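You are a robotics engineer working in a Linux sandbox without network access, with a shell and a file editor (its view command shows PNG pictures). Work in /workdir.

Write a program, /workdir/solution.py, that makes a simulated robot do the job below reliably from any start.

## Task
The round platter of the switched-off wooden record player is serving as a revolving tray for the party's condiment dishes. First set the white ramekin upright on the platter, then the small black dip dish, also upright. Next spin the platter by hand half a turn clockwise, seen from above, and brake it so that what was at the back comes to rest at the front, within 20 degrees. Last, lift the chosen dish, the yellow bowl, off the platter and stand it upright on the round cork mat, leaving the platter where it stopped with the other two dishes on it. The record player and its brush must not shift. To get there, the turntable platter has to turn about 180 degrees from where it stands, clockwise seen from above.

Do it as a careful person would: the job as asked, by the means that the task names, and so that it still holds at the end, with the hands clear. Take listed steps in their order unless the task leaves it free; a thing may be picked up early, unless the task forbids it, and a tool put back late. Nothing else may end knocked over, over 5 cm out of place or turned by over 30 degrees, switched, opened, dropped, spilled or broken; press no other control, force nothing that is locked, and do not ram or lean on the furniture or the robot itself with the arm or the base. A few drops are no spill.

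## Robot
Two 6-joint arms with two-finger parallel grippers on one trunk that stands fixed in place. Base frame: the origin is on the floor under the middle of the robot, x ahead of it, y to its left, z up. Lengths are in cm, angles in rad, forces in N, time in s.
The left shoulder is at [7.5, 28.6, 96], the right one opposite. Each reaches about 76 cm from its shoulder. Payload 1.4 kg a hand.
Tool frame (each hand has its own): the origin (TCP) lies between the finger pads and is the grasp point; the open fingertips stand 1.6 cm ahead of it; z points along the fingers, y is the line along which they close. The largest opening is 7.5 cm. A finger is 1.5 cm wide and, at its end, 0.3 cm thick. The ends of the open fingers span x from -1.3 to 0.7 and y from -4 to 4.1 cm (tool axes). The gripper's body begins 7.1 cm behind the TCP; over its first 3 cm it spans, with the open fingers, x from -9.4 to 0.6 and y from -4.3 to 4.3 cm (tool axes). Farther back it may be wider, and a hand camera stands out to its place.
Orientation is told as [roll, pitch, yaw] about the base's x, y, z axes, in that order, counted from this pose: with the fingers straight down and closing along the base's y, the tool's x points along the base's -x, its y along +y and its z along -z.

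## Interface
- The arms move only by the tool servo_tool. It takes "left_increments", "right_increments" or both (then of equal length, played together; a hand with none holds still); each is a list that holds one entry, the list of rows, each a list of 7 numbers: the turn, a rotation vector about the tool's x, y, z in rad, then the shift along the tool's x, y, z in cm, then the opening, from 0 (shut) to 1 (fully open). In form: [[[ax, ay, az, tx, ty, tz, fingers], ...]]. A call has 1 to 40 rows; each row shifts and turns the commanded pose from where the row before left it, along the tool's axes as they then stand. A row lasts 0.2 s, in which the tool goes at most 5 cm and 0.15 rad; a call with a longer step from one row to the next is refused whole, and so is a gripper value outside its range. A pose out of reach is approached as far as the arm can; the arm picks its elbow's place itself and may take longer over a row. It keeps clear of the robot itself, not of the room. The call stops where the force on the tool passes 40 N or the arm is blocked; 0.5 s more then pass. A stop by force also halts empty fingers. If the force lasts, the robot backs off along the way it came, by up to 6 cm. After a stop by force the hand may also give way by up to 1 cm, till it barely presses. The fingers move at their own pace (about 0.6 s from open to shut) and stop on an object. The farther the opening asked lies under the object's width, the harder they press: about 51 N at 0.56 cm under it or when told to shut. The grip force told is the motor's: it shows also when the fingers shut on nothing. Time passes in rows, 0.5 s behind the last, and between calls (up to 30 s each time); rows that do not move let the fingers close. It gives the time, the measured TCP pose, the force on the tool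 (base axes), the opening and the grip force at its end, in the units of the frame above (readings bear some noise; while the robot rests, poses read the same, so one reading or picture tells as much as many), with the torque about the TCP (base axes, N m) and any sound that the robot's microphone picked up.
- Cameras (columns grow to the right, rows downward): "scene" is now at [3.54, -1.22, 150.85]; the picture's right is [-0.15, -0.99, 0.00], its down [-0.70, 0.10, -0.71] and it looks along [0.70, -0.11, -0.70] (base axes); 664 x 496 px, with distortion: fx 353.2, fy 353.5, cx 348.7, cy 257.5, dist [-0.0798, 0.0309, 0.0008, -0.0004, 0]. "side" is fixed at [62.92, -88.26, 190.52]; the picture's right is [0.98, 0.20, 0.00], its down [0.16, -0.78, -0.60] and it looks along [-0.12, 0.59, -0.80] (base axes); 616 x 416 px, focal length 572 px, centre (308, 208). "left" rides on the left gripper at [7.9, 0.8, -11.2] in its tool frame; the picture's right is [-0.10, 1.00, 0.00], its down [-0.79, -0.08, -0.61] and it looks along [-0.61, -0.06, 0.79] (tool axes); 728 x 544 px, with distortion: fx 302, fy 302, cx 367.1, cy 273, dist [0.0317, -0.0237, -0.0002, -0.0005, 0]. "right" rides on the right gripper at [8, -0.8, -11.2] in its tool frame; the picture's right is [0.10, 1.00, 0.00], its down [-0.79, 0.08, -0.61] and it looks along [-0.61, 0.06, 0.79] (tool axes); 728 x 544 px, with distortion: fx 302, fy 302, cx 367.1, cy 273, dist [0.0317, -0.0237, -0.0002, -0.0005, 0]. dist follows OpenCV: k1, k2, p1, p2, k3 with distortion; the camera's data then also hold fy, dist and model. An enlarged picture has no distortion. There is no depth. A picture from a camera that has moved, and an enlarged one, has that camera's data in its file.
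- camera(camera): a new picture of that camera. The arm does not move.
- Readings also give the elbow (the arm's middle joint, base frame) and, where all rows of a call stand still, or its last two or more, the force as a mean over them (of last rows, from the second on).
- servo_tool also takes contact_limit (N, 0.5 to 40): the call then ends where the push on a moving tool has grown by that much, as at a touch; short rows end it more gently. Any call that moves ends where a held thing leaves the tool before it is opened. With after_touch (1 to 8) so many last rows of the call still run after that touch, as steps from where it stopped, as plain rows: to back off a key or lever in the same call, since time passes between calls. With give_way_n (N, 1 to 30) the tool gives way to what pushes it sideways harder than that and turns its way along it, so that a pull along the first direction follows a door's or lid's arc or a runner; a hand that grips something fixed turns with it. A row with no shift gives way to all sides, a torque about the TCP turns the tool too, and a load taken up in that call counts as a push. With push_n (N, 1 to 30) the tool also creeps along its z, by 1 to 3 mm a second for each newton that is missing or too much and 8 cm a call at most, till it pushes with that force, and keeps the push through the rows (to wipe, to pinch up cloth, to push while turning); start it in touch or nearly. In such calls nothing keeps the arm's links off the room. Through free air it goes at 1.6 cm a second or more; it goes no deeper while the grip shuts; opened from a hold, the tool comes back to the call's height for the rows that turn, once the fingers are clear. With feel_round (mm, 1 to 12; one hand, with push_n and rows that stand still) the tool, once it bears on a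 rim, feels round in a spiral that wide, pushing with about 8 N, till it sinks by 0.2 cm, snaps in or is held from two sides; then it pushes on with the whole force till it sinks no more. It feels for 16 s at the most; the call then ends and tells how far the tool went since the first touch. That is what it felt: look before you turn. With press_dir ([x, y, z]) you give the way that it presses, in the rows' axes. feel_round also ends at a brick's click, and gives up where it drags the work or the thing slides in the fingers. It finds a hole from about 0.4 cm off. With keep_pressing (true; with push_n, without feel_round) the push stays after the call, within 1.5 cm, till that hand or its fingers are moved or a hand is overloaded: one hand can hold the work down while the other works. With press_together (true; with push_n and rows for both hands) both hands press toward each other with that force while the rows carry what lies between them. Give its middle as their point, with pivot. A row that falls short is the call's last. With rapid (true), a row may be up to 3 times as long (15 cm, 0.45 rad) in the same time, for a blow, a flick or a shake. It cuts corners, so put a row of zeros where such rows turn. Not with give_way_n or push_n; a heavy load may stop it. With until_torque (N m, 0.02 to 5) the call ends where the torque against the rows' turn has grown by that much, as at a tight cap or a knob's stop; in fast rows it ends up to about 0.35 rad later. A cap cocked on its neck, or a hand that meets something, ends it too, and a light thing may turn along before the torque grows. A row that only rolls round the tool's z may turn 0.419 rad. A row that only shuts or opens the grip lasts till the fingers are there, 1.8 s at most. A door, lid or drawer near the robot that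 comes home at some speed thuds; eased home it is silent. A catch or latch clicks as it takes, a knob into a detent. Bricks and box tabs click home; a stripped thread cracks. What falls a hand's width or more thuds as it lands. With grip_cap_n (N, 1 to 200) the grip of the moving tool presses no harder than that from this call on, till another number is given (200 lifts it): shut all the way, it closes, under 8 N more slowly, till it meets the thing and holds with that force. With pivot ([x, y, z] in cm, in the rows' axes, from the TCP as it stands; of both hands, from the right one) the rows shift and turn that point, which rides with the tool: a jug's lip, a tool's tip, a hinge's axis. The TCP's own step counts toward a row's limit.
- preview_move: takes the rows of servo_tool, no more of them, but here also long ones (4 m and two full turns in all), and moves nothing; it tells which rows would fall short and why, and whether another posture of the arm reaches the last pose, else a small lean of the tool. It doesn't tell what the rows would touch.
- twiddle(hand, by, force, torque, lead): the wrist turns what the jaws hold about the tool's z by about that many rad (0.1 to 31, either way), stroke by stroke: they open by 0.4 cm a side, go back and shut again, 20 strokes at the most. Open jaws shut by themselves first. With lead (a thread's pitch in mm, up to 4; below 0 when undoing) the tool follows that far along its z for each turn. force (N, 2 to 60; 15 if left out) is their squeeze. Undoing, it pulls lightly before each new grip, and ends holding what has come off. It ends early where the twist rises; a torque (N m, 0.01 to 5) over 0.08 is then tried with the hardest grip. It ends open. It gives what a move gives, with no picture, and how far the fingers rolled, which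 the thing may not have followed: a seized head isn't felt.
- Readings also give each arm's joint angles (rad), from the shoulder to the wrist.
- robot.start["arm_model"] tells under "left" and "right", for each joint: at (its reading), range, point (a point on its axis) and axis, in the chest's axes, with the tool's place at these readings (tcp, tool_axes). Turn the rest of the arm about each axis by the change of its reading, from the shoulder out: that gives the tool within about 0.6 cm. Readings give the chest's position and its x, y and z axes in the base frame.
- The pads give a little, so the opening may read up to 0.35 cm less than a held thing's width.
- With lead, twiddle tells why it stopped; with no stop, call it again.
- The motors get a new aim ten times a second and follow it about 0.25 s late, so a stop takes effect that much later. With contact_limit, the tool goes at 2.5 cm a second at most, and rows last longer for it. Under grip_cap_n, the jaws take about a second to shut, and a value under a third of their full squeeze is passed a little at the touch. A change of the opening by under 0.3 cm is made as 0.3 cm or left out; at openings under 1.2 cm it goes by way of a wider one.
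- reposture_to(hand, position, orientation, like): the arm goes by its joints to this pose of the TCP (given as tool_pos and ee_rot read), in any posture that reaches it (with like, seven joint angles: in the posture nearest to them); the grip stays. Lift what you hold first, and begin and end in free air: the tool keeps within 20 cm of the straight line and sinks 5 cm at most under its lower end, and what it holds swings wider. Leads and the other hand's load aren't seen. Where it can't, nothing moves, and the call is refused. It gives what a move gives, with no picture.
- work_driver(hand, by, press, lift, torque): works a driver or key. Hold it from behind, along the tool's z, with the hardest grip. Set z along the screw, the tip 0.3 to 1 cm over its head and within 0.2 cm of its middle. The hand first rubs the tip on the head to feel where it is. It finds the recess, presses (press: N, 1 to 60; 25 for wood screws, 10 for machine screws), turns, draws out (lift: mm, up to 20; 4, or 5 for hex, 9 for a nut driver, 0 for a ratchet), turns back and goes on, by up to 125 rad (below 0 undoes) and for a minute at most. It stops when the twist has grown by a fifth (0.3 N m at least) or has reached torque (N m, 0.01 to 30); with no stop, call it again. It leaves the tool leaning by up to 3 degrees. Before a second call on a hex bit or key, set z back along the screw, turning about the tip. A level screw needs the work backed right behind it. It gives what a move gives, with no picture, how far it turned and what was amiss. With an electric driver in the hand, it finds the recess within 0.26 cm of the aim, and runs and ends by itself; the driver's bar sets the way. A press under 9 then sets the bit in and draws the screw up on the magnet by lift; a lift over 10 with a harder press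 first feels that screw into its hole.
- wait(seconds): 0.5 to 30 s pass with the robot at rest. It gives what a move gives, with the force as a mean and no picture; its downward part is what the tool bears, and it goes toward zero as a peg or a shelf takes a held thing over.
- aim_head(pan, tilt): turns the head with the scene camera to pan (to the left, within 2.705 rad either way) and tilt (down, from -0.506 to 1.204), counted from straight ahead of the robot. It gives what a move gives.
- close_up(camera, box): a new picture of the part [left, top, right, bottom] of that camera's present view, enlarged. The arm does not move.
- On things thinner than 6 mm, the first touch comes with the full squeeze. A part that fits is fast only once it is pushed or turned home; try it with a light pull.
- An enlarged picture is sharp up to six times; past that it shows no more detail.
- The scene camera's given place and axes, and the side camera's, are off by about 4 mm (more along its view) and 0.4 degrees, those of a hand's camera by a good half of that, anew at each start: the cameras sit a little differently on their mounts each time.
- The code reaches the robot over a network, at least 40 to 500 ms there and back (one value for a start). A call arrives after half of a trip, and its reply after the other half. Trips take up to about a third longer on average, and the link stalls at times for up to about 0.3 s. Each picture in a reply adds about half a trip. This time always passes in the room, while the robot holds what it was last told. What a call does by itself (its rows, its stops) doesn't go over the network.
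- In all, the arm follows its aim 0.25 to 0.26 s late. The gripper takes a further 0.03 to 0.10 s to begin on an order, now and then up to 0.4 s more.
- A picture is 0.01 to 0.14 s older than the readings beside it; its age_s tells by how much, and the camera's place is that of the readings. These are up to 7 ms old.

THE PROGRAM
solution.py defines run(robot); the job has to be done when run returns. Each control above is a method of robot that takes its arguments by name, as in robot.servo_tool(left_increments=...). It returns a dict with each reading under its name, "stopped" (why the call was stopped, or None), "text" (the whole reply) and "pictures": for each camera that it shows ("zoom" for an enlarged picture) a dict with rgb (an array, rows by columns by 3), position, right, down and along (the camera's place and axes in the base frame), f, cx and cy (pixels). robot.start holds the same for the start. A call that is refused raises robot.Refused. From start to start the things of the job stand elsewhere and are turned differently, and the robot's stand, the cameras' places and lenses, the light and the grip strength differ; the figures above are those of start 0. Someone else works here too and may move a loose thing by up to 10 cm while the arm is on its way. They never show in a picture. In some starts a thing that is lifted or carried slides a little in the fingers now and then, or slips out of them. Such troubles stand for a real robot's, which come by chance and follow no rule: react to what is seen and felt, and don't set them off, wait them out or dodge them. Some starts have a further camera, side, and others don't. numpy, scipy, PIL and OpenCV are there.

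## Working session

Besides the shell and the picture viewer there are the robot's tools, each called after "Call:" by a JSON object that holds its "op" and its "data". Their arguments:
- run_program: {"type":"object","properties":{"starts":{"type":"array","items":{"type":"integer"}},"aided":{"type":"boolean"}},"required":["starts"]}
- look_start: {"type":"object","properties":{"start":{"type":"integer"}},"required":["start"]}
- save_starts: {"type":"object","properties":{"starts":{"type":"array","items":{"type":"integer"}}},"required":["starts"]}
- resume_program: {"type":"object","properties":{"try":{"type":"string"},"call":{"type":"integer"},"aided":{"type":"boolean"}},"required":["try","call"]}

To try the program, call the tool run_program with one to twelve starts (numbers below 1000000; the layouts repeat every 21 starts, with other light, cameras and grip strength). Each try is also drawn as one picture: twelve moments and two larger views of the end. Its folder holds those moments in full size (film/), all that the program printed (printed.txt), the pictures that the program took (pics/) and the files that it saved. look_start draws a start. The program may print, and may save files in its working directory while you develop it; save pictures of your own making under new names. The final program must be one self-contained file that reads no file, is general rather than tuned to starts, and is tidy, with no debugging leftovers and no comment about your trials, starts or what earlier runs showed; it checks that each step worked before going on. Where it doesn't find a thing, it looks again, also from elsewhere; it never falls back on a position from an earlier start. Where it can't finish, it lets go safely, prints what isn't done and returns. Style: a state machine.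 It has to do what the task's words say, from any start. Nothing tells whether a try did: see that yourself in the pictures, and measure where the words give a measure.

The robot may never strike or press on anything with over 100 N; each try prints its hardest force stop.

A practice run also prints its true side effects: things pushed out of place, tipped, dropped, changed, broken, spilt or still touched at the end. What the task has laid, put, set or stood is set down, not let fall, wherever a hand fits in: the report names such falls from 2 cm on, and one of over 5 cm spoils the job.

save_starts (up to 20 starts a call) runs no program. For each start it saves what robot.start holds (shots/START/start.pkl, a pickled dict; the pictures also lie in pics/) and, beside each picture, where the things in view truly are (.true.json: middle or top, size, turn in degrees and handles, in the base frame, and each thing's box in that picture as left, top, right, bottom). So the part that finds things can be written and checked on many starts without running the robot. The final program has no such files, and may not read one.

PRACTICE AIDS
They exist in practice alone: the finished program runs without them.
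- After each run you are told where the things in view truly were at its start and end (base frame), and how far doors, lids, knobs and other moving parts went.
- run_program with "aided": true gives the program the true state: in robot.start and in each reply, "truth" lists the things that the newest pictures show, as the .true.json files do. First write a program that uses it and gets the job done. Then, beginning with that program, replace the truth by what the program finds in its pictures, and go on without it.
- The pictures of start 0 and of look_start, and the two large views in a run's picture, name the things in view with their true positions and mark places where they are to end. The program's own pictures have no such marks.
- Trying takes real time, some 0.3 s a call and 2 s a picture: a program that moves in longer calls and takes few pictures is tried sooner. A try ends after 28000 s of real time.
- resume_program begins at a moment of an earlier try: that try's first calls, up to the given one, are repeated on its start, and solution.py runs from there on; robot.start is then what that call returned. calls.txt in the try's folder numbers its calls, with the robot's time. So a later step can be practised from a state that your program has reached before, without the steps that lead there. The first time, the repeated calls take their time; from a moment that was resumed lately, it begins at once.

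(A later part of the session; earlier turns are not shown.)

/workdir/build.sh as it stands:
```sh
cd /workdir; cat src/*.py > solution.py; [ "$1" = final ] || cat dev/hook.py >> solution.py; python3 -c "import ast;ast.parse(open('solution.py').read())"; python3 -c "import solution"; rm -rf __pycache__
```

View /tmp/s.png

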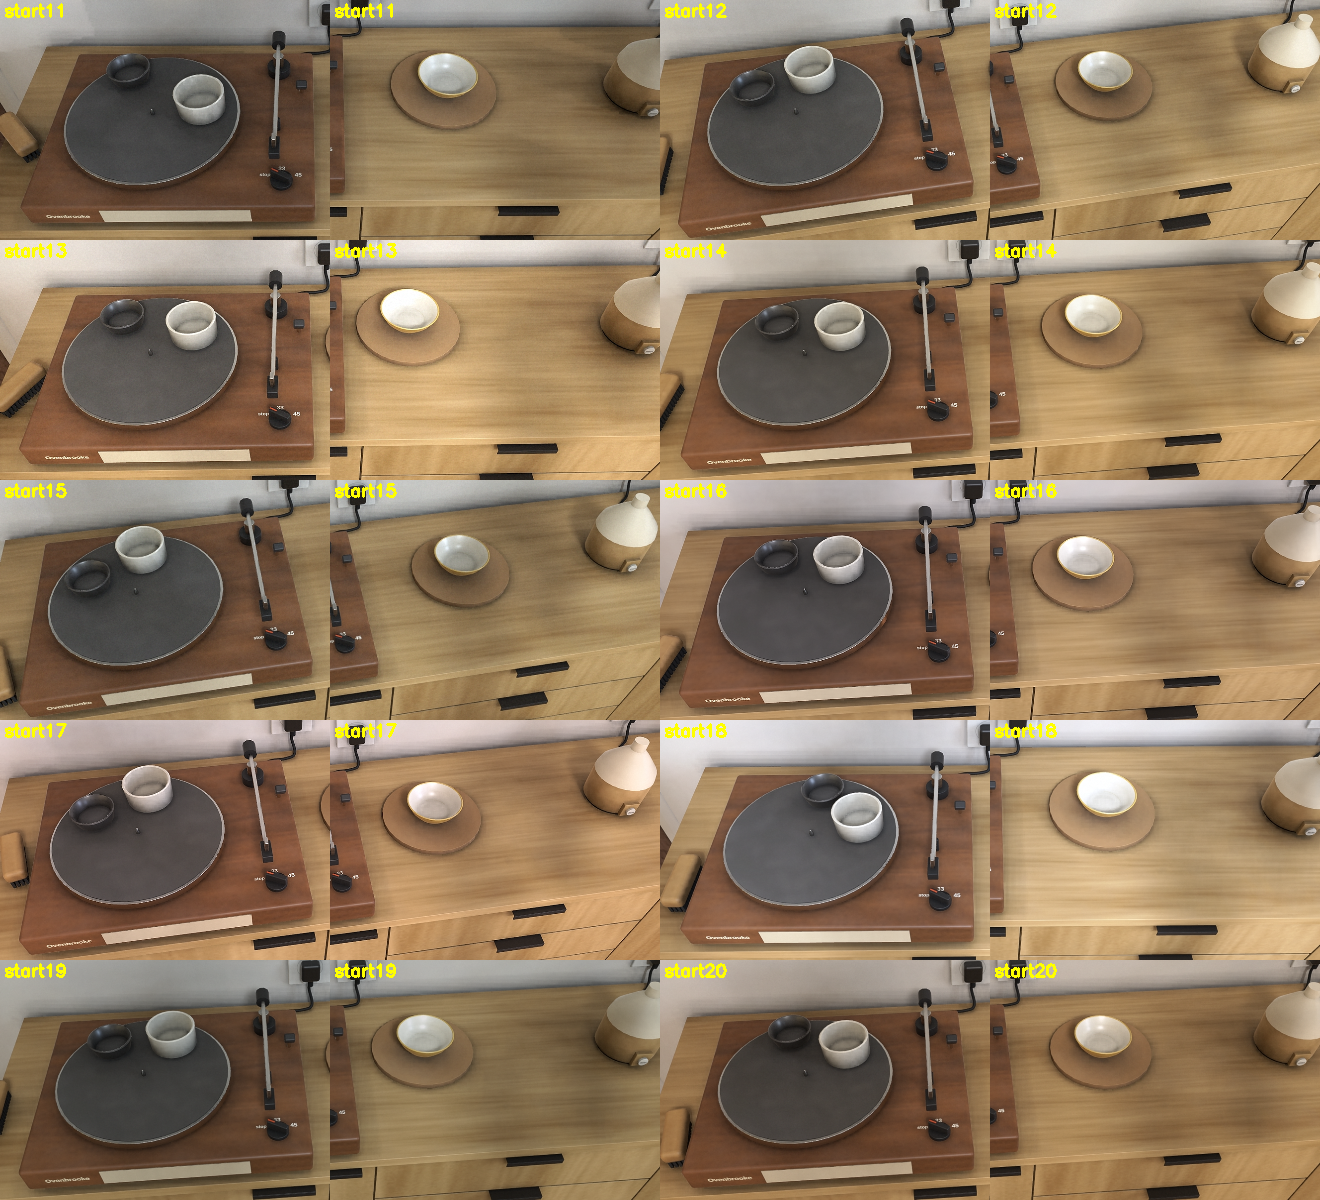

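View /workdir/runs/026_start19/film.png

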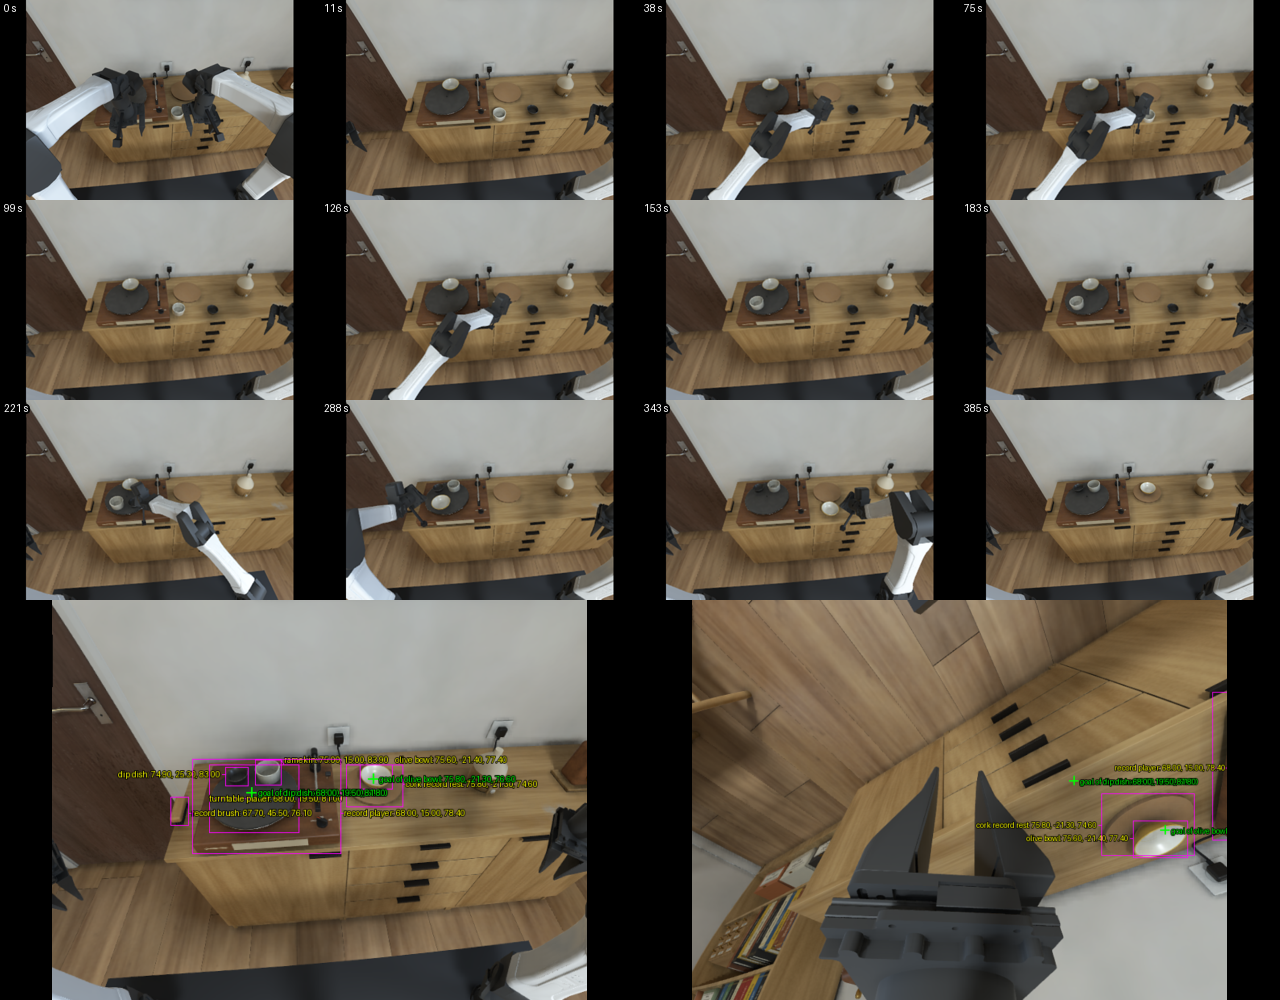

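Call:
{"op": "run_program", "data": {"starts": [1000,1001,1002,1003,1004,1005,1006,1007,1008,1009,1010,1011]}}

```text
start 1000: the program ran to its end; ended at 322 s after 149 calls; force stops 0; side effects: none; picture: runs/027_start1000/film.png
truly, at the start (base frame, cm): ramekin middle [52.4, -8.5, 76.1], turned -11.0 degrees; turntable mat top [63.0, 24.5, 81.8], turned 90.0 degrees; dip dish middle [53.2, -24.1, 75.2], turned -81.0 degrees; turntable platter middle [63.0, 24.5, 81.0], turned to -0.0 degrees (shut 0.0, open 360.0); olive bowl middle [70.5, 22.0, 84.0], turned 90.0 degrees; cork record rest middle [71.0, -14.2, 74.6], turned 90.0 degrees; record brush middle [60.4, 47.1, 76.1], turned -29.0 degrees; record player middle [63.0, 20.0, 78.4], turned -90.0 degrees; record speed dial middle [50.5, 3.5, 80.9], turned to 0.0 degrees (shut 0.0, open 120.0); tone arm middle [69.3, 4.5, 84.5], turned to 0.0 degrees (shut 0.0, open 28.0); cue lever middle [67.3, 0.5, 83.9], turned to 59.9 degrees (shut 0.0, open 60.0); diffuser key middle [62.3, -57.0, 76.4], slid to -0.0 (shut 0.0, open 0.3)
truly, at the end (base frame, cm): ramekin middle [67.1, 18.2, 83.9], turned -157.0 degrees; turntable mat top [63.0, 24.5, 81.8], turned -92.0 degrees; dip dish middle [70.4, 29.5, 83.0], turned 110.0 degrees; turntable platter middle [63.0, 24.5, 81.0], turned to 182.4 degrees (shut 0.0, open 360.0); olive bowl middle [71.0, -14.2, 77.4], turned -140.0 degrees; cork record rest middle [71.0, -14.2, 74.6], turned 90.0 degrees; record brush middle [60.4, 47.1, 76.1], turned -29.0 degrees; record player middle [63.0, 20.0, 78.4], turned -90.0 degrees
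truly, parts that move: turntable platter turns from 0 (shut) to 360 (open) degrees: -0 at the start, -0 to 182.4 on the way, 182.4 at the end; record speed dial turns from 0 (shut) to 120 (open) degrees: 0 at the start, 0 to 0 on the way, 0 at the end; tone arm turns from 0 (shut) to 28 (open) degrees: 0 at the start, 0 to 0 on the way, 0 at the end; cue lever turns from 0 (shut) to 60 (open) degrees: 59.9 at the start, 59.2 to 59.9 on the way, 59.2 at the end; diffuser key slides from 0 (shut) to 3 (open) mm: -0 at the start, -0 to -0 on the way, -0 at the end; arm lift slides from 0 (shut) to 8 (open) mm: 8 at the start, 7.9 to 8 on the way, 7.9 at the end; sideboard top drawer slides from 0 (shut) to 288 (open) mm: 0 at the start, 0 to 0 on the way, 0 at the end; sideboard third drawer slides from 0 (shut) to 288 (open) mm: 0 at the start, 0 to 0 on the way, 0 at the end
Done; the platter has turned 182 degrees.

start 1001: the program ran to its end; ended at 223 s after 106 calls; force stops 0; side effects: none; picture: runs/027_start1001/film.png
truly, at the start (base frame, cm): ramekin middle [49.3, -18.4, 76.1], turned 18.0 degrees; turntable mat top [63.0, 19.5, 81.8], turned 90.0 degrees; dip dish middle [51.4, -32.2, 75.2], turned 75.0 degrees; turntable platter middle [63.0, 19.5, 81.0], turned to -0.0 degrees (shut 0.0, open 360.0); olive bowl middle [70.5, 17.0, 84.0], turned 90.0 degrees; cork record rest middle [70.4, -23.4, 74.6], turned -87.0 degrees; record brush middle [59.4, 44.0, 76.1], turned -12.0 degrees; record player middle [63.0, 15.0, 78.4], turned -90.0 degrees; record speed dial middle [50.5, -1.5, 80.9], turned to 0.0 degrees (shut 0.0, open 120.0)
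truly, at the end (base frame, cm): ramekin middle [67.3, 13.1, 83.9], turned -135.0 degrees; turntable mat top [63.0, 19.5, 81.8], turned -93.0 degrees; dip dish middle [69.7, 24.5, 83.0], turned -85.0 degrees; turntable platter middle [63.0, 19.5, 81.0], turned to 182.7 degrees (shut 0.0, open 360.0); olive bowl middle [70.4, -23.5, 77.4], turned -124.0 degrees; cork record rest middle [70.4, -23.4, 74.6], turned -87.0 degrees; record brush middle [59.4, 44.0, 76.1], turned -12.0 degrees; record player middle [63.0, 15.0, 78.4], turned -90.0 degrees
truly, parts that move: turntable platter turns from 0 (shut) to 360 (open) degrees: -0 at the start, -0.6 to 183.1 on the way, 182.7 at the end; record speed dial turns from 0 (shut) to 120 (open) degrees: 0 at the start, 0 to 0 on the way, 0 at the end; cue lever turns from 0 (shut) to 60 (open) degrees: 59.9 at the start, 59.4 to 59.9 on the way, 59.4 at the end; tone arm turns from 0 (shut) to 28 (open) degrees: 0 at the start, 0 to 0 on the way, 0 at the end; arm lift slides from 0 (shut) to 8 (open) mm: 8 at the start, 7.9 to 8 on the way, 7.9 at the end; sideboard top drawer slides from 0 (shut) to 288 (open) mm: 0 at the start, 0 to 0 on the way, 0 at the end; sideboard third drawer slides from 0 (shut) to 288 (open) mm: 0 at the start, 0 to 0 on the way, 0 at the end; diffuser key slides from 0 (shut) to 3 (open) mm: -0 at the start, -0 to -0 on the way, -0 at the end
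Done; the platter has turned 182 degrees.

start 1002: the program ran to its end; ended at 277 s after 122 calls; force stops 0; side effects: none; picture: runs/027_start1002/film.png
truly, at the start (base frame, cm): ramekin middle [51.5, -18.0, 76.1], turned -71.0 degrees; turntable mat top [63.0, 14.5, 81.8], turned 90.0 degrees; dip dish middle [50.6, -32.2, 75.2], turned 138.0 degrees; turntable platter middle [63.0, 14.5, 81.0], turned to -0.0 degrees (shut 0.0, open 360.0); olive bowl middle [70.5, 12.0, 84.0], turned 90.0 degrees; cork record rest middle [69.4, -33.3, 74.6], turned 178.0 degrees; record brush middle [54.1, 36.7, 76.1], turned -162.0 degrees; record player middle [63.0, 10.0, 78.4], turned -90.0 degrees; record speed dial middle [50.5, -6.5, 80.9], turned to 0.0 degrees (shut 0.0, open 120.0)
truly, at the end (base frame, cm): ramekin middle [71.0, 13.4, 83.9], turned 113.0 degrees; turntable mat top [63.0, 14.5, 81.8], turned -85.0 degrees; dip dish middle [66.2, 22.0, 83.0], turned -26.0 degrees; turntable platter middle [63.0, 14.5, 81.0], turned to 174.7 degrees (shut 0.0, open 360.0); olive bowl middle [69.5, -33.5, 77.4], turned -126.0 degrees; cork record rest middle [69.4, -33.3, 74.6], turned 178.0 degrees; record brush middle [54.1, 36.7, 76.1], turned -162.0 degrees; record player middle [63.0, 10.0, 78.4], turned -90.0 degrees
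truly, parts that move: turntable platter turns from 0 (shut) to 360 (open) degrees: -0 at the start, -0 to 175.3 on the way, 174.7 at the end; record speed dial turns from 0 (shut) to 120 (open) degrees: 0 at the start, 0 to 0 on the way, 0 at the end; cue lever turns from 0 (shut) to 60 (open) degrees: 59.9 at the start, 59.2 to 59.9 on the way, 59.2 at the end; tone arm turns from 0 (shut) to 28 (open) degrees: 0 at the start, 0 to 0 on the way, 0 at the end; arm lift slides from 0 (shut) to 8 (open) mm: 8 at the start, 7.9 to 8 on the way, 7.9 at the end; sideboard top drawer slides from 0 (shut) to 288 (open) mm: 0 at the start, 0 to 0 on the way, 0 at the end; sideboard third drawer slides from 0 (shut) to 288 (open) mm: 0 at the start, 0 to 0 on the way, 0 at the end; diffuser key slides from 0 (shut) to 3 (open) mm: -0 at the start, -0 to -0 on the way, -0 at the end
Done; the platter has turned 174 degrees.

start 1003: the program ran to its end; ended at 250 s after 107 calls; force stops 0; side effects: none; picture: runs/027_start1003/film.png
truly, at the start (base frame, cm): ramekin middle [49.6, -13.3, 76.1], turned 0.0 degrees; turntable mat top [63.0, 19.5, 81.8], turned 90.0 degrees; dip dish middle [48.6, -36.7, 75.2], turned -81.0 degrees; turntable platter middle [63.0, 19.5, 81.0], turned to -0.0 degrees (shut 0.0, open 360.0); olive bowl middle [70.5, 17.0, 84.0], turned 90.0 degrees; cork record rest middle [70.0, -21.5, 74.6], turned -79.0 degrees; record brush middle [54.0, 42.5, 76.1], turned -16.0 degrees; record player middle [63.0, 15.0, 78.4], turned -90.0 degrees; record speed dial middle [50.5, -1.5, 80.9], turned to 0.0 degrees (shut 0.0, open 120.0)
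truly, at the end (base frame, cm): ramekin middle [68.0, 14.2, 83.9], turned -138.0 degrees; turntable mat top [63.0, 19.5, 81.8], turned -90.0 degrees; dip dish middle [69.6, 24.5, 83.0], turned 130.0 degrees; turntable platter middle [63.0, 19.5, 81.0], turned to 179.6 degrees (shut 0.0, open 360.0); olive bowl middle [70.1, -21.8, 77.4], turned -116.0 degrees; cork record rest middle [70.0, -21.5, 74.6], turned -79.0 degrees; record brush middle [54.0, 42.5, 76.1], turned -16.0 degrees; record player middle [63.0, 15.0, 78.4], turned -90.0 degrees
truly, parts that move: turntable platter turns from 0 (shut) to 360 (open) degrees: -0 at the start, -2.2 to 180.4 on the way, 179.6 at the end; record speed dial turns from 0 (shut) to 120 (open) degrees: 0 at the start, 0 to 0 on the way, 0 at the end; cue lever turns from 0 (shut) to 60 (open) degrees: 59.9 at the start, 59.4 to 59.9 on the way, 59.4 at the end; tone arm turns from 0 (shut) to 28 (open) degrees: 0 at the start, 0 to 0 on the way, 0 at the end; arm lift slides from 0 (shut) to 8 (open) mm: 8 at the start, 7.9 to 8 on the way, 7.9 at the end; sideboard top drawer slides from 0 (shut) to 288 (open) mm: 0 at the start, 0 to 0 on the way, 0 at the end; sideboard third drawer slides from 0 (shut) to 288 (open) mm: 0 at the start, 0 to 0 on the way, 0 at the end; record cupboard door turns from 0 (shut) to 100 (open) degrees: 0 at the start, 0 to 0 on the way, 0 at the end
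Done; the platter has turned 179 degrees.

start 1004: the program ran to its end; ended at 296 s after 139 calls; force stops 0; side effects: none; picture: runs/027_start1004/film.png
truly, at the start (base frame, cm): ramekin middle [52.3, -18.0, 76.1], turned -11.0 degrees; turntable mat top [63.0, 14.5, 81.8], turned 90.0 degrees; dip dish middle [50.9, -36.8, 75.2], turned 39.0 degrees; turntable platter middle [63.0, 14.5, 81.0], turned to -0.0 degrees (shut 0.0, open 360.0); olive bowl middle [70.5, 12.0, 84.0], turned 90.0 degrees; cork record rest middle [68.8, -27.4, 74.6], turned 177.0 degrees; record brush middle [65.0, 36.2, 76.1], turned -166.0 degrees; record player middle [63.0, 10.0, 78.4], turned -90.0 degrees; record speed dial middle [50.5, -6.5, 80.9], turned to 0.0 degrees (shut 0.0, open 120.0)
truly, at the end (base frame, cm): ramekin middle [70.9, 12.3, 83.9], turned -174.0 degrees; turntable mat top [63.0, 14.5, 81.8], turned -92.0 degrees; dip dish middle [68.3, 21.1, 83.0], turned -125.0 degrees; turntable platter middle [63.0, 14.5, 81.0], turned to 182.0 degrees (shut 0.0, open 360.0); olive bowl middle [68.6, -27.6, 77.4], turned -127.0 degrees; cork record rest middle [68.8, -27.4, 74.6], turned 177.0 degrees; record brush middle [65.0, 36.2, 76.1], turned -166.0 degrees; record player middle [63.0, 10.0, 78.4], turned -90.0 degrees
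truly, parts that move: turntable platter turns from 0 (shut) to 360 (open) degrees: -0 at the start, -0 to 182.3 on the way, 182 at the end; record speed dial turns from 0 (shut) to 120 (open) degrees: 0 at the start, 0 to 0 on the way, 0 at the end; cue lever turns from 0 (shut) to 60 (open) degrees: 59.9 at the start, 59.2 to 59.9 on the way, 59.2 at the end; tone arm turns from 0 (shut) to 28 (open) degrees: 0 at the start, 0 to 0 on the way, 0 at the end; arm lift slides from 0 (shut) to 8 (open) mm: 8 at the start, 7.9 to 8 on the way, 7.9 at the end; sideboard top drawer slides from 0 (shut) to 288 (open) mm: 0 at the start, 0 to 0 on the way, 0 at the end; sideboard third drawer slides from 0 (shut) to 288 (open) mm: 0 at the start, 0 to 0 on the way, 0 at the end; record cupboard door turns from 0 (shut) to 100 (open) degrees: 0 at the start, 0 to 0 on the way, 0 at the end
Done; the platter has turned 182 degrees.

start 1005: the program ran to its end; ended at 344 s after 164 calls; force stops 0; side effects: none; picture: runs/027_start1005/film.png
truly, at the start (base frame, cm): ramekin middle [52.0, -7.0, 76.1], turned 90.0 degrees; turntable mat top [63.0, 24.5, 81.8], turned 90.0 degrees; dip dish middle [52.0, -21.2, 75.2], turned -135.0 degrees; turntable platter middle [63.0, 24.5, 81.0], turned to -0.0 degrees (shut 0.0, open 360.0); olive bowl middle [70.5, 22.0, 84.0], turned 90.0 degrees; cork record rest middle [69.8, -20.6, 74.6], turned 85.0 degrees; record brush middle [57.4, 45.7, 76.1], turned 179.0 degrees; record player middle [63.0, 20.0, 78.4], turned -90.0 degrees; record speed dial middle [50.5, 3.5, 80.9], turned to 0.0 degrees (shut 0.0, open 120.0); cue lever middle [67.3, 0.5, 83.9], turned to 59.9 degrees (shut 0.0, open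 60.0); tone arm middle [69.3, 4.5, 84.5], turned to 0.0 degrees (shut 0.0, open 28.0)
truly, at the end (base frame, cm): ramekin middle [62.8, 16.4, 83.9], turned -57.0 degrees; turntable mat top [63.0, 24.5, 81.8], turned -93.0 degrees; dip dish middle [71.6, 24.2, 83.0], turned 86.0 degrees; turntable platter middle [63.0, 24.5, 81.0], turned to 182.5 degrees (shut 0.0, open 360.0); olive bowl middle [69.8, -20.6, 77.4], turned -133.0 degrees; cork record rest middle [69.8, -20.6, 74.6], turned 85.0 degrees; record brush middle [57.4, 45.7, 76.1], turned 179.0 degrees; record player middle [63.0, 20.0, 78.4], turned -90.0 degrees
truly, parts that move: turntable platter turns from 0 (shut) to 360 (open) degrees: -0 at the start, -2.6 to 182.5 on the way, 182.5 at the end; record speed dial turns from 0 (shut) to 120 (open) degrees: 0 at the start, 0 to 0 on the way, 0 at the end; cue lever turns from 0 (shut) to 60 (open) degrees: 59.9 at the start, 59.3 to 59.9 on the way, 59.3 at the end; tone arm turns from 0 (shut) to 28 (open) degrees: 0 at the start, 0 to 0 on the way, 0 at the end; diffuser key slides from 0 (shut) to 3 (open) mm: -0 at the start, -0 to -0 on the way, -0 at the end; arm lift slides from 0 (shut) to 8 (open) mm: 8 at the start, 7.9 to 8 on the way, 7.9 at the end; sideboard top drawer slides from 0 (shut) to 288 (open) mm: 0 at the start, 0 to 0 on the way, 0 at the end; sideboard third drawer slides from 0 (shut) to 288 (open) mm: 0 at the start, 0 to 0 on the way, 0 at the end
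APPROACH: the yellow bowl is not under the fingers
Done; the platter has turned 181 degrees.

start 1006: the program ran to its end; ended at 357 s after 171 calls; force stops 0; side effects: none; picture: runs/027_start1006/film.png
truly, at the start (base frame, cm): ramekin middle [55.3, -12.6, 76.1], turned -169.0 degrees; turntable mat top [68.0, 19.5, 81.8], turned 90.0 degrees; dip dish middle [57.6, -34.6, 75.2], turned -68.0 degrees; turntable platter middle [68.0, 19.5, 81.0], turned to -0.0 degrees (shut 0.0, open 360.0); olive bowl middle [75.5, 17.0, 84.0], turned 90.0 degrees; cork record rest middle [75.8, -21.3, 74.6], turned 170.0 degrees; record brush middle [67.7, 45.5, 76.1], turned 3.0 degrees; record player middle [68.0, 15.0, 78.4], turned -90.0 degrees; record speed dial middle [55.5, -1.5, 80.9], turned to 0.0 degrees (shut 0.0, open 120.0)
truly, at the end (base frame, cm): ramekin middle [72.8, 13.0, 83.9], turned 25.0 degrees; turntable mat top [68.0, 19.5, 81.8], turned -90.0 degrees; dip dish middle [75.7, 24.2, 83.0], turned 125.0 degrees; turntable platter middle [68.0, 19.5, 81.0], turned to 180.5 degrees (shut 0.0, open 360.0); olive bowl middle [75.8, -21.0, 77.4], turned -114.0 degrees; cork record rest middle [75.8, -21.3, 74.6], turned 170.0 degrees; record brush middle [67.7, 45.5, 76.1], turned 3.0 degrees; record player middle [68.0, 15.0, 78.4], turned -90.0 degrees
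truly, parts that move: turntable platter turns from 0 (shut) to 360 (open) degrees: -0 at the start, -0 to 180.5 on the way, 180.5 at the end; record speed dial turns from 0 (shut) to 120 (open) degrees: 0 at the start, 0 to 0 on the way, 0 at the end; cue lever turns from 0 (shut) to 60 (open) degrees: 59.9 at the start, 59.2 to 59.9 on the way, 59.2 at the end; tone arm turns from 0 (shut) to 28 (open) degrees: 0 at the start, 0 to 0 on the way, 0 at the end; arm lift slides from 0 (shut) to 8 (open) mm: 8 at the start, 7.9 to 8 on the way, 7.9 at the end; sideboard top drawer slides from 0 (shut) to 288 (open) mm: 0 at the start, 0 to 0 on the way, 0 at the end; sideboard third drawer slides from 0 (shut) to 288 (open) mm: 0 at the start, 0 to 0 on the way, 0 at the end; diffuser key slides from 0 (shut) to 3 (open) mm: -0 at the start, -0 to -0 on the way, -0 at the end
The black dip dish has slid in the fingers; it is set down and taken anew.
Something has been moved.
Done; the platter has turned 179 degrees.

start 1007: the program ran to its end; ended at 316 s after 153 calls; force stops 0; side effects: none; picture: runs/027_start1007/film.png
truly, at the start (base frame, cm): ramekin middle [54.5, -13.2, 76.1], turned 2.0 degrees; turntable mat top [68.0, 19.5, 81.8], turned 90.0 degrees; dip dish middle [55.2, -24.6, 75.2], turned -51.0 degrees; turntable platter middle [68.0, 19.5, 81.0], turned to -0.0 degrees (shut 0.0, open 360.0); olive bowl middle [75.5, 17.0, 84.0], turned 90.0 degrees; cork record rest middle [75.0, -25.0, 74.6], turned -175.0 degrees; record brush middle [60.7, 40.4, 76.1], turned -172.0 degrees; record player middle [68.0, 15.0, 78.4], turned -90.0 degrees; record speed dial middle [55.5, -1.5, 80.9], turned to 0.0 degrees (shut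 0.0, open 120.0)
truly, at the end (base frame, cm): ramekin middle [70.1, 11.8, 83.9], turned -137.0 degrees; turntable mat top [68.0, 19.5, 81.8], turned -89.0 degrees; dip dish middle [76.5, 24.8, 83.0], turned 124.0 degrees; turntable platter middle [68.0, 19.5, 81.0], turned to 178.9 degrees (shut 0.0, open 360.0); olive bowl middle [74.2, -24.8, 77.4], turned -140.0 degrees; cork record rest middle [75.0, -25.0, 74.6], turned -175.0 degrees; record brush middle [60.7, 40.4, 76.1], turned -172.0 degrees; record player middle [68.0, 15.0, 78.4], turned -90.0 degrees
truly, parts that move: turntable platter turns from 0 (shut) to 360 (open) degrees: -0 at the start, -0 to 178.9 on the way, 178.9 at the end; record speed dial turns from 0 (shut) to 120 (open) degrees: 0 at the start, 0 to 0 on the way, 0 at the end; cue lever turns from 0 (shut) to 60 (open) degrees: 59.9 at the start, 59.3 to 59.9 on the way, 59.3 at the end; tone arm turns from 0 (shut) to 28 (open) degrees: 0 at the start, 0 to 0 on the way, 0 at the end; arm lift slides from 0 (shut) to 8 (open) mm: 8 at the start, 7.9 to 8 on the way, 7.9 at the end; sideboard top drawer slides from 0 (shut) to 288 (open) mm: 0 at the start, 0 to 0 on the way, 0 at the end; sideboard third drawer slides from 0 (shut) to 288 (open) mm: 0 at the start, 0 to 0 on the way, 0 at the end; diffuser key slides from 0 (shut) to 3 (open) mm: -0 at the start, -0 to -0 on the way, -0 at the end
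Done; the platter has turned 178 degrees.

start 1008: the program ran to its end; ended at 317 s after 142 calls; force stops 0; side effects: none; picture: runs/027_start1008/film.png
truly, at the start (base frame, cm): ramekin middle [52.6, -17.9, 76.1], turned 166.0 degrees; turntable mat top [63.0, 14.5, 81.8], turned 90.0 degrees; dip dish middle [49.1, -35.0, 75.2], turned 144.0 degrees; turntable platter middle [63.0, 14.5, 81.0], turned to -0.0 degrees (shut 0.0, open 360.0); olive bowl middle [70.5, 12.0, 84.0], turned 90.0 degrees; cork record rest middle [71.5, -25.8, 74.6], turned -78.0 degrees; record brush middle [60.7, 38.3, 76.1], turned 15.0 degrees; record player middle [63.0, 10.0, 78.4], turned -90.0 degrees; record speed dial middle [50.5, -6.5, 80.9], turned to 0.0 degrees (shut 0.0, open 120.0)
truly, at the end (base frame, cm): ramekin middle [70.9, 12.5, 83.9], turned 8.0 degrees; turntable mat top [63.0, 14.5, 81.8], turned -90.0 degrees; dip dish middle [67.0, 21.5, 83.0], turned -41.0 degrees; turntable platter middle [63.0, 14.5, 81.0], turned to 180.2 degrees (shut 0.0, open 360.0); olive bowl middle [71.1, -25.6, 77.4], turned -131.0 degrees; cork record rest middle [71.5, -25.8, 74.6], turned -78.0 degrees; record brush middle [60.7, 38.3, 76.1], turned 15.0 degrees; record player middle [63.0, 10.0, 78.4], turned -90.0 degrees
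truly, parts that move: turntable platter turns from 0 (shut) to 360 (open) degrees: -0 at the start, -0 to 180.2 on the way, 180.2 at the end; record speed dial turns from 0 (shut) to 120 (open) degrees: 0 at the start, 0 to 0 on the way, 0 at the end; cue lever turns from 0 (shut) to 60 (open) degrees: 59.9 at the start, 59.2 to 59.9 on the way, 59.2 at the end; tone arm turns from 0 (shut) to 28 (open) degrees: 0 at the start, 0 to 0 on the way, 0 at the end; arm lift slides from 0 (shut) to 8 (open) mm: 8 at the start, 7.9 to 8 on the way, 7.9 at the end; sideboard top drawer slides from 0 (shut) to 288 (open) mm: 0 at the start, 0 to 0 on the way, 0 at the end; sideboard third drawer slides from 0 (shut) to 288 (open) mm: 0 at the start, 0 to 0 on the way, 0 at the end; record cupboard door turns from 0 (shut) to 100 (open) degrees: 0 at the start, 0 to 0 on the way, 0 at the end
HOIST: stopped in row 6 (right hand): the held thing left the tool; the commanded pose is now the measured one
Done; the platter has turned 180 degrees.

start 1009: the program ran to its end; ended at 281 s after 135 calls; force stops 0; side effects: none; picture: runs/027_start1009/film.png
truly, at the start (base frame, cm): ramekin middle [52.0, -7.0, 76.1], turned 90.0 degrees; turntable mat top [63.0, 24.5, 81.8], turned 90.0 degrees; dip dish middle [50.3, -22.1, 75.2], turned 146.0 degrees; turntable platter middle [63.0, 24.5, 81.0], turned to -0.0 degrees (shut 0.0, open 360.0); olive bowl middle [70.5, 22.0, 84.0], turned 90.0 degrees; cork record rest middle [69.8, -16.3, 74.6], turned -106.0 degrees; record brush middle [58.5, 49.0, 76.1], turned -175.0 degrees; record player middle [63.0, 20.0, 78.4], turned -90.0 degrees; record speed dial middle [50.5, 3.5, 80.9], turned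 to 0.0 degrees (shut 0.0, open 120.0); diffuser key middle [62.3, -57.0, 76.4], slid to -0.0 (shut 0.0, open 0.3)
truly, at the end (base frame, cm): ramekin middle [62.7, 16.8, 83.9], turned -58.0 degrees; turntable mat top [63.0, 24.5, 81.8], turned -95.0 degrees; dip dish middle [71.7, 24.2, 83.0], turned 18.0 degrees; turntable platter middle [63.0, 24.5, 81.0], turned to 184.6 degrees (shut 0.0, open 360.0); olive bowl middle [69.7, -16.4, 77.4], turned -138.0 degrees; cork record rest middle [69.8, -16.3, 74.6], turned -106.0 degrees; record brush middle [58.5, 49.0, 76.1], turned -175.0 degrees; record player middle [63.0, 20.0, 78.4], turned -90.0 degrees; diffuser key middle [62.3, -57.0, 76.4], slid to -0.0 (shut 0.0, open 0.3)
truly, parts that move: turntable platter turns from 0 (shut) to 360 (open) degrees: -0 at the start, -0 to 184.6 on the way, 184.6 at the end; record speed dial turns from 0 (shut) to 120 (open) degrees: 0 at the start, 0 to 0 on the way, 0 at the end; diffuser key slides from 0 (shut) to 3 (open) mm: -0 at the start, -0 to -0 on the way, -0 at the end; cue lever turns from 0 (shut) to 60 (open) degrees: 59.9 at the start, 59.4 to 59.9 on the way, 59.4 at the end; tone arm turns from 0 (shut) to 28 (open) degrees: 0 at the start, 0 to 0 on the way, 0 at the end; arm lift slides from 0 (shut) to 8 (open) mm: 8 at the start, 7.9 to 8 on the way, 7.9 at the end; sideboard top drawer slides from 0 (shut) to 288 (open) mm: 0 at the start, 0 to 0 on the way, 0 at the end; sideboard third drawer slides from 0 (shut) to 288 (open) mm: 0 at the start, 0 to 0 on the way, 0 at the end
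Done; the platter has turned 184 degrees.

start 1010: the program ran to its end; ended at 257 s after 108 calls; force stops 0; side effects: none; picture: runs/027_start1010/film.png
truly, at the start (base frame, cm): ramekin middle [52.0, -12.0, 76.1], turned 90.0 degrees; turntable mat top [63.0, 19.5, 81.8], turned 90.0 degrees; dip dish middle [52.2, -22.1, 75.2], turned 7.0 degrees; turntable platter middle [63.0, 19.5, 81.0], turned to -0.0 degrees (shut 0.0, open 360.0); olive bowl middle [70.5, 17.0, 84.0], turned 90.0 degrees; cork record rest middle [71.6, -24.3, 74.6], turned -113.0 degrees; record brush middle [61.9, 41.2, 76.1], turned -160.0 degrees; record player middle [63.0, 15.0, 78.4], turned -90.0 degrees; record speed dial middle [50.5, -1.5, 80.9], turned to 0.0 degrees (shut 0.0, open 120.0); cue lever middle [67.3, -4.5, 83.9], turned to 59.9 degrees (shut 0.0, open 60.0)
truly, at the end (base frame, cm): ramekin middle [68.0, 13.9, 83.9], turned -48.0 degrees; turntable mat top [63.0, 19.5, 81.8], turned -84.0 degrees; dip dish middle [69.3, 24.9, 83.0], turned -153.0 degrees; turntable platter middle [63.0, 19.5, 81.0], turned to 174.2 degrees (shut 0.0, open 360.0); olive bowl middle [71.8, -24.6, 77.4], turned -125.0 degrees; cork record rest middle [71.6, -24.3, 74.6], turned -113.0 degrees; record brush middle [61.9, 41.2, 76.1], turned -160.0 degrees; record player middle [63.0, 15.0, 78.4], turned -90.0 degrees; diffuser key middle [62.3, -62.0, 76.4], slid to -0.0 (shut 0.0, open 0.3)
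truly, parts that move: turntable platter turns from 0 (shut) to 360 (open) degrees: -0 at the start, -0.7 to 180.4 on the way, 174.2 at the end; record speed dial turns from 0 (shut) to 120 (open) degrees: 0 at the start, 0 to 0 on the way, 0 at the end; cue lever turns from 0 (shut) to 60 (open) degrees: 59.9 at the start, 59.4 to 59.9 on the way, 59.4 at the end; tone arm turns from 0 (shut) to 28 (open) degrees: 0 at the start, 0 to 0 on the way, 0 at the end; arm lift slides from 0 (shut) to 8 (open) mm: 8 at the start, 7.9 to 8 on the way, 7.9 at the end; sideboard top drawer slides from 0 (shut) to 288 (open) mm: 0 at the start, 0 to 0 on the way, 0 at the end; sideboard third drawer slides from 0 (shut) to 288 (open) mm: 0 at the start, 0 to 0 on the way, 0 at the end; diffuser key slides from 0 (shut) to 3 (open) mm: -0 at the start, -0 to -0 on the way, -0 at the end
Done; the platter has turned 174 degrees.

start 1011: the program ran to its end; ended at 258 s after 115 calls; force stops 0; side effects: none; picture: runs/027_start1011/film.png
truly, at the start (base frame, cm): ramekin middle [52.0, -12.0, 76.1], turned 90.0 degrees; turntable mat top [63.0, 19.5, 81.8], turned 90.0 degrees; dip dish middle [50.7, -21.5, 75.2], turned 101.0 degrees; turntable platter middle [63.0, 19.5, 81.0], turned to -0.0 degrees (shut 0.0, open 360.0); olive bowl middle [70.5, 17.0, 84.0], turned 90.0 degrees; cork record rest middle [69.7, -23.8, 74.6], turned -17.0 degrees; record brush middle [62.2, 44.8, 76.1], turned -170.0 degrees; record player middle [63.0, 15.0, 78.4], turned -90.0 degrees; record speed dial middle [50.5, -1.5, 80.9], turned to 0.0 degrees (shut 0.0, open 120.0); cue lever middle [67.3, -4.5, 83.9], turned to 59.9 degrees (shut 0.0, open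 60.0); tone arm middle [69.3, -0.5, 84.5], turned to 0.0 degrees (shut 0.0, open 28.0)
truly, at the end (base frame, cm): ramekin middle [68.2, 14.0, 83.9], turned -54.0 degrees; turntable mat top [63.0, 19.5, 81.8], turned -89.0 degrees; dip dish middle [69.7, 24.6, 83.0], turned -60.0 degrees; turntable platter middle [63.0, 19.5, 81.0], turned to 179.0 degrees (shut 0.0, open 360.0); olive bowl middle [69.1, -23.6, 77.4], turned -125.0 degrees; cork record rest middle [69.7, -23.8, 74.6], turned -17.0 degrees; record brush middle [62.2, 44.8, 76.1], turned -170.0 degrees; record player middle [63.0, 15.0, 78.4], turned -90.0 degrees
truly, parts that move: turntable platter turns from 0 (shut) to 360 (open) degrees: -0 at the start, -0 to 180.3 on the way, 179 at the end; record speed dial turns from 0 (shut) to 120 (open) degrees: 0 at the start, 0 to 0 on the way, 0 at the end; cue lever turns from 0 (shut) to 60 (open) degrees: 59.9 at the start, 59.4 to 59.9 on the way, 59.4 at the end; tone arm turns from 0 (shut) to 28 (open) degrees: 0 at the start, 0 to 0 on the way, 0 at the end; arm lift slides from 0 (shut) to 8 (open) mm: 8 at the start, 7.9 to 8 on the way, 7.9 at the end; sideboard top drawer slides from 0 (shut) to 288 (open) mm: 0 at the start, 0 to 0 on the way, 0 at the end; sideboard third drawer slides from 0 (shut) to 288 (open) mm: 0 at the start, 0 to 0 on the way, 0 at the end; record cupboard door turns from 0 (shut) to 100 (open) degrees: 0 at the start, 0 to 0 on the way, 0 at the end
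Something has been moved.
Done; the platter has turned 179 degrees.
```

```bash
cd /workdir && cat > dev/picsheet.py <<'EOF'
import cv2,glob,sys,numpy as np
ims=[]
for a in sys.argv[1:]:
    d,r=a.split(':')
    for k in r.split(','):
        for f in glob.glob('/workdir/runs/%s/pics/%03d_*.png'%(d,int(k))):
            im=cv2.resize(cv2.imread(f),(400,300));cv2.putText(im,d.split('_')[-1]+' '+f.split('/')[-1],(4,16),0,.5,(0,255,255),2);ims.append(im)
while len(ims)%4: ims.append(0*ims[0])
cv2.imwrite('/tmp/s.png',np.vstack([np.hstack(ims[i:i+4]) for i in range(0,len(ims),4)]))
EOF
for r in 027_start1010 027_start1005 026_start11 027_start1008; do echo $r; ls runs/$r/pics/*.png | xargs -n1 basename | sed 's/.png//' | tr '\n' ' '; echo; done
```

```text
027_start1010
000_left 000_right 000_scene 000_side 005_scene 006_zoom 008_scene 009_zoom 010_zoom 013_left 014_zoom 015_zoom 018_left 024_left 027_left 030_left 031_zoom 032_zoom 042_zoom 043_zoom 047_right 048_zoom 049_zoom 052_right 059_right 062_right 065_right 066_zoom 067_zoom 077_zoom 079_zoom 082_left 086_zoom 087_zoom 098_zoom 099_zoom 102_right 103_zoom 104_zoom 107_right 116_right 118_right 121_right 122_zoom 123_zoom 133_zoom 134_zoom 
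027_start1005
000_left 000_right 000_scene 000_side 005_scene 006_zoom 008_scene 009_zoom 010_zoom 013_left 014_zoom 015_zoom 018_left 025_left 028_left 031_left 032_zoom 033_zoom 043_zoom 044_zoom 047_left 048_zoom 049_zoom 052_left 060_left 063_left 066_left 067_zoom 068_zoom 078_zoom 079_zoom 082_left 086_zoom 088_zoom 097_zoom 098_zoom 100_left 105_zoom 106_zoom 114_zoom 115_zoom 118_left 119_zoom 120_zoom 122_left 129_left 131_left 134_left 135_zoom 136_zoom 147_zoom 148_zoom 150_right 151_zoom 152_zoom 155_right 160_zoom 161_zoom 164_right 165_zoom 166_zoom 168_right 175_right 177_right 179_right 180_zoom 181_zoom 193_zoom 194_zoom 
026_start11
000_left 000_right 000_scene 000_side 005_scene 006_zoom 008_scene 009_zoom 010_zoom 013_left 014_zoom 015_zoom 018_zoom 019_zoom 022_left 023_zoom 024_zoom 027_left 034_left 038_left 041_left 042_zoom 043_zoom 054_zoom 055_zoom 058_right 059_zoom 060_zoom 062_right 070_right 078_zoom 079_zoom 082_right 083_zoom 084_zoom 086_right 093_right 096_right 098_right 099_zoom 100_zoom 111_zoom 112_zoom 114_left 119_zoom 120_zoom 128_zoom 130_zoom 132_left 137_zoom 138_zoom 146_zoom 147_zoom 150_left 151_zoom 152_zoom 154_left 159_left 162_left 164_left 165_zoom 166_zoom 176_zoom 177_zoom 180_right 181_zoom 182_zoom 184_right 191_right 193_right 195_right 196_zoom 197_zoom 207_zoom 208_zoom 
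027_start1008
000_left 000_right 000_scene 000_side 005_scene 006_zoom 008_scene 009_zoom 010_zoom 013_right 014_zoom 015_zoom 018_right 025_right 028_right 031_right 032_zoom 033_zoom 045_zoom 046_zoom 049_right 050_zoom 051_zoom 053_right 060_right 069_zoom 070_zoom 073_right 074_zoom 075_zoom 077_right 084_right 087_right 090_right 091_zoom 092_zoom 102_zoom 103_zoom 105_left 110_zoom 111_zoom 120_zoom 121_zoom 123_left 128_zoom 129_zoom 137_zoom 138_zoom 141_right 142_zoom 143_zoom 146_right 152_right 154_right 157_right 158_zoom 159_zoom 170_zoom 171_zoom 
```

```bash
cd /workdir && python3 dev/picsheet.py 027_start1010:99,107,116,134 027_start1005:147,151,155,160 026_start11:54,70,78 027_start1008:45,60,69 && sed -n 108,117p runs/027_start1010/calls.txt
```

```text
108 256.5 s close_up
```

View /tmp/s.png

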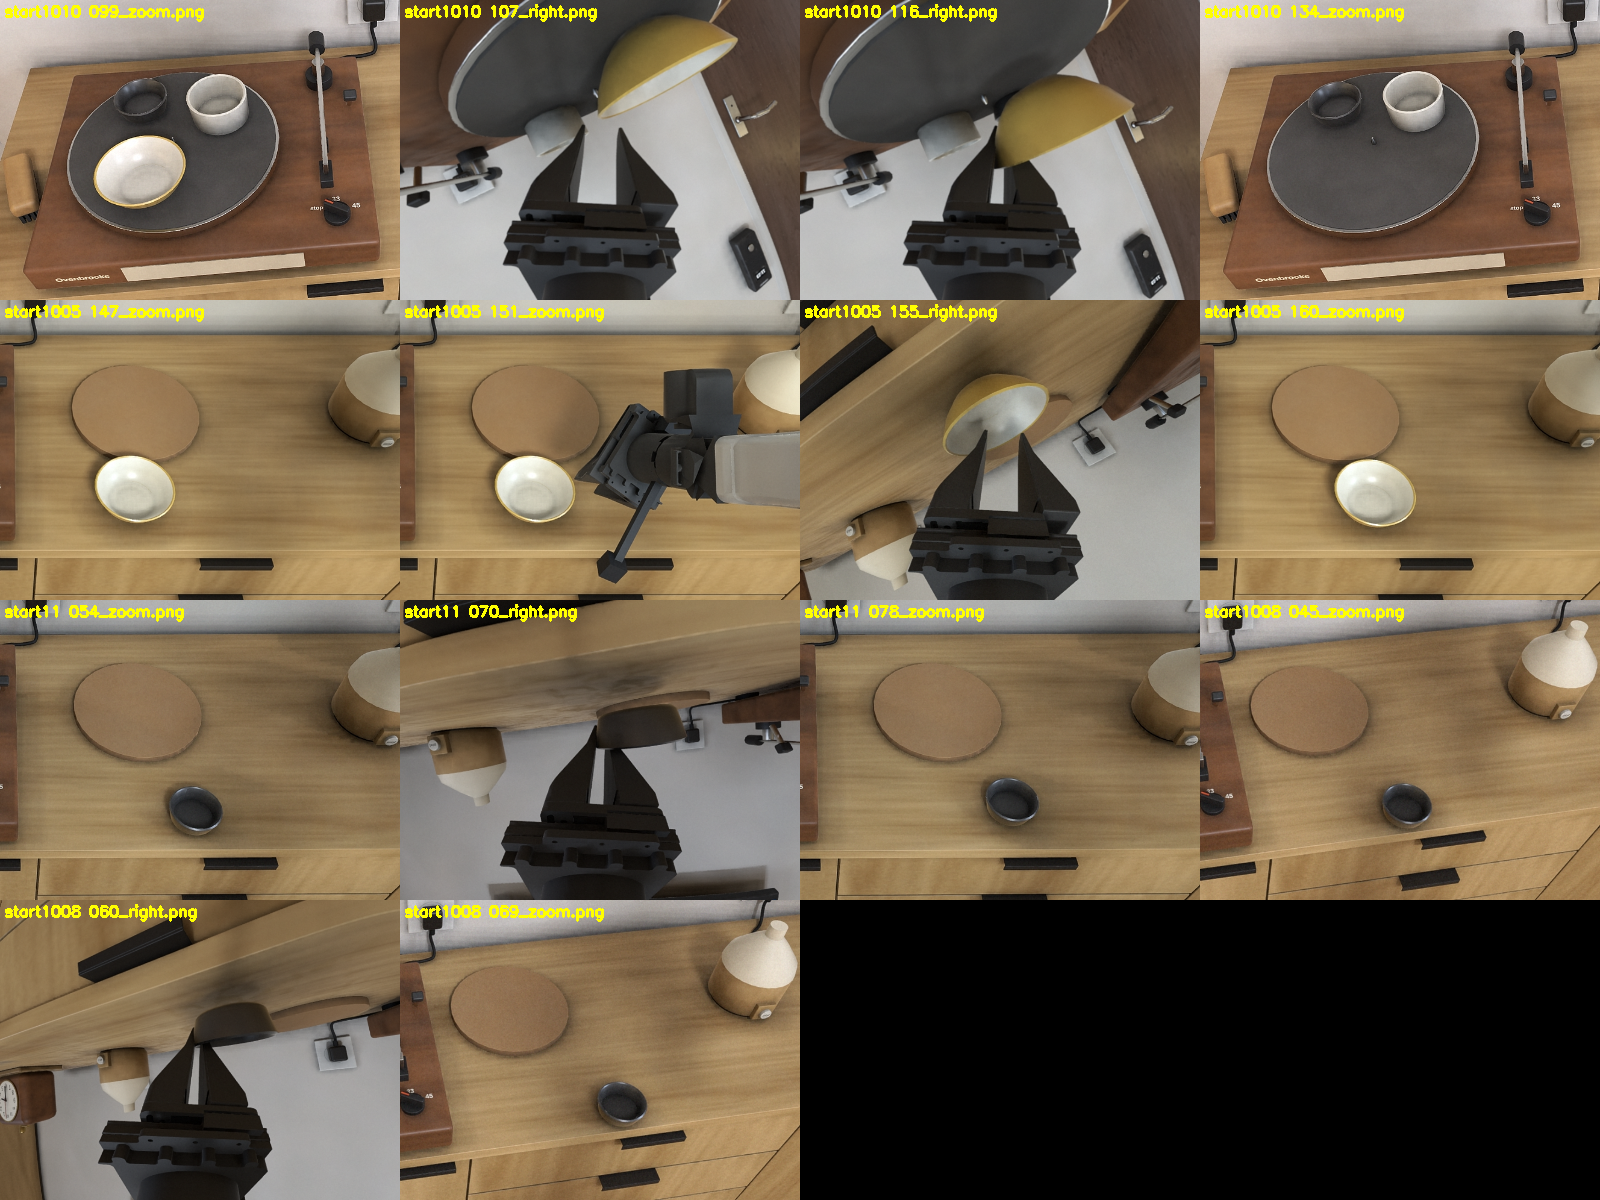

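```bash
cd /workdir && sh build.sh
```

```text
(no output)
```

Call:
{"op": "run_program", "data": {"starts": [1010]}}

```text
start 1010: the program ran to its end; ended at 302 s after 127 calls; force stops 0; side effects: none; picture: runs/028_start1010/film.png
truly, at the start (base frame, cm): ramekin middle [52.0, -12.0, 76.1], turned 90.0 degrees; turntable mat top [63.0, 19.5, 81.8], turned 90.0 degrees; dip dish middle [52.2, -22.1, 75.2], turned 7.0 degrees; turntable platter middle [63.0, 19.5, 81.0], turned to -0.0 degrees (shut 0.0, open 360.0); olive bowl middle [70.5, 17.0, 84.0], turned 90.0 degrees; cork record rest middle [71.6, -24.3, 74.6], turned -113.0 degrees; record brush middle [61.9, 41.2, 76.1], turned -160.0 degrees; record player middle [63.0, 15.0, 78.4], turned -90.0 degrees; record speed dial middle [50.5, -1.5, 80.9], turned to 0.0 degrees (shut 0.0, open 120.0); cue lever middle [67.3, -4.5, 83.9], turned to 59.9 degrees (shut 0.0, open 60.0)
truly, at the end (base frame, cm): ramekin middle [68.4, 14.1, 83.9], turned -48.0 degrees; turntable mat top [63.0, 19.5, 81.8], turned -87.0 degrees; dip dish middle [69.7, 24.6, 83.0], turned -162.0 degrees; turntable platter middle [63.0, 19.5, 81.0], turned to 176.6 degrees (shut 0.0, open 360.0); olive bowl middle [71.7, -24.6, 77.4], turned -148.0 degrees; cork record rest middle [71.6, -24.3, 74.6], turned -113.0 degrees; record brush middle [61.9, 41.2, 76.1], turned -160.0 degrees; record player middle [63.0, 15.0, 78.4], turned -90.0 degrees; diffuser key middle [62.3, -62.0, 76.4], slid to -0.0 (shut 0.0, open 0.3)
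truly, parts that move: turntable platter turns from 0 (shut) to 360 (open) degrees: -0 at the start, -0.1 to 178.2 on the way, 176.6 at the end; record speed dial turns from 0 (shut) to 120 (open) degrees: 0 at the start, 0 to 0 on the way, 0 at the end; cue lever turns from 0 (shut) to 60 (open) degrees: 59.9 at the start, 59.3 to 59.9 on the way, 59.3 at the end; tone arm turns from 0 (shut) to 28 (open) degrees: 0 at the start, 0 to 0 on the way, 0 at the end; arm lift slides from 0 (shut) to 8 (open) mm: 8 at the start, 7.9 to 8 on the way, 7.9 at the end; sideboard top drawer slides from 0 (shut) to 288 (open) mm: 0 at the start, 0 to 0 on the way, 0 at the end; sideboard third drawer slides from 0 (shut) to 288 (open) mm: 0 at the start, 0 to 0 on the way, 0 at the end; diffuser key slides from 0 (shut) to 3 (open) mm: -0 at the start, -0 to -0 on the way, -0 at the end
HOIST: stopped in row 8 (right hand): the held thing left the tool; the commanded pose is now the measured one
Done; the platter has turned 176 degrees.
```

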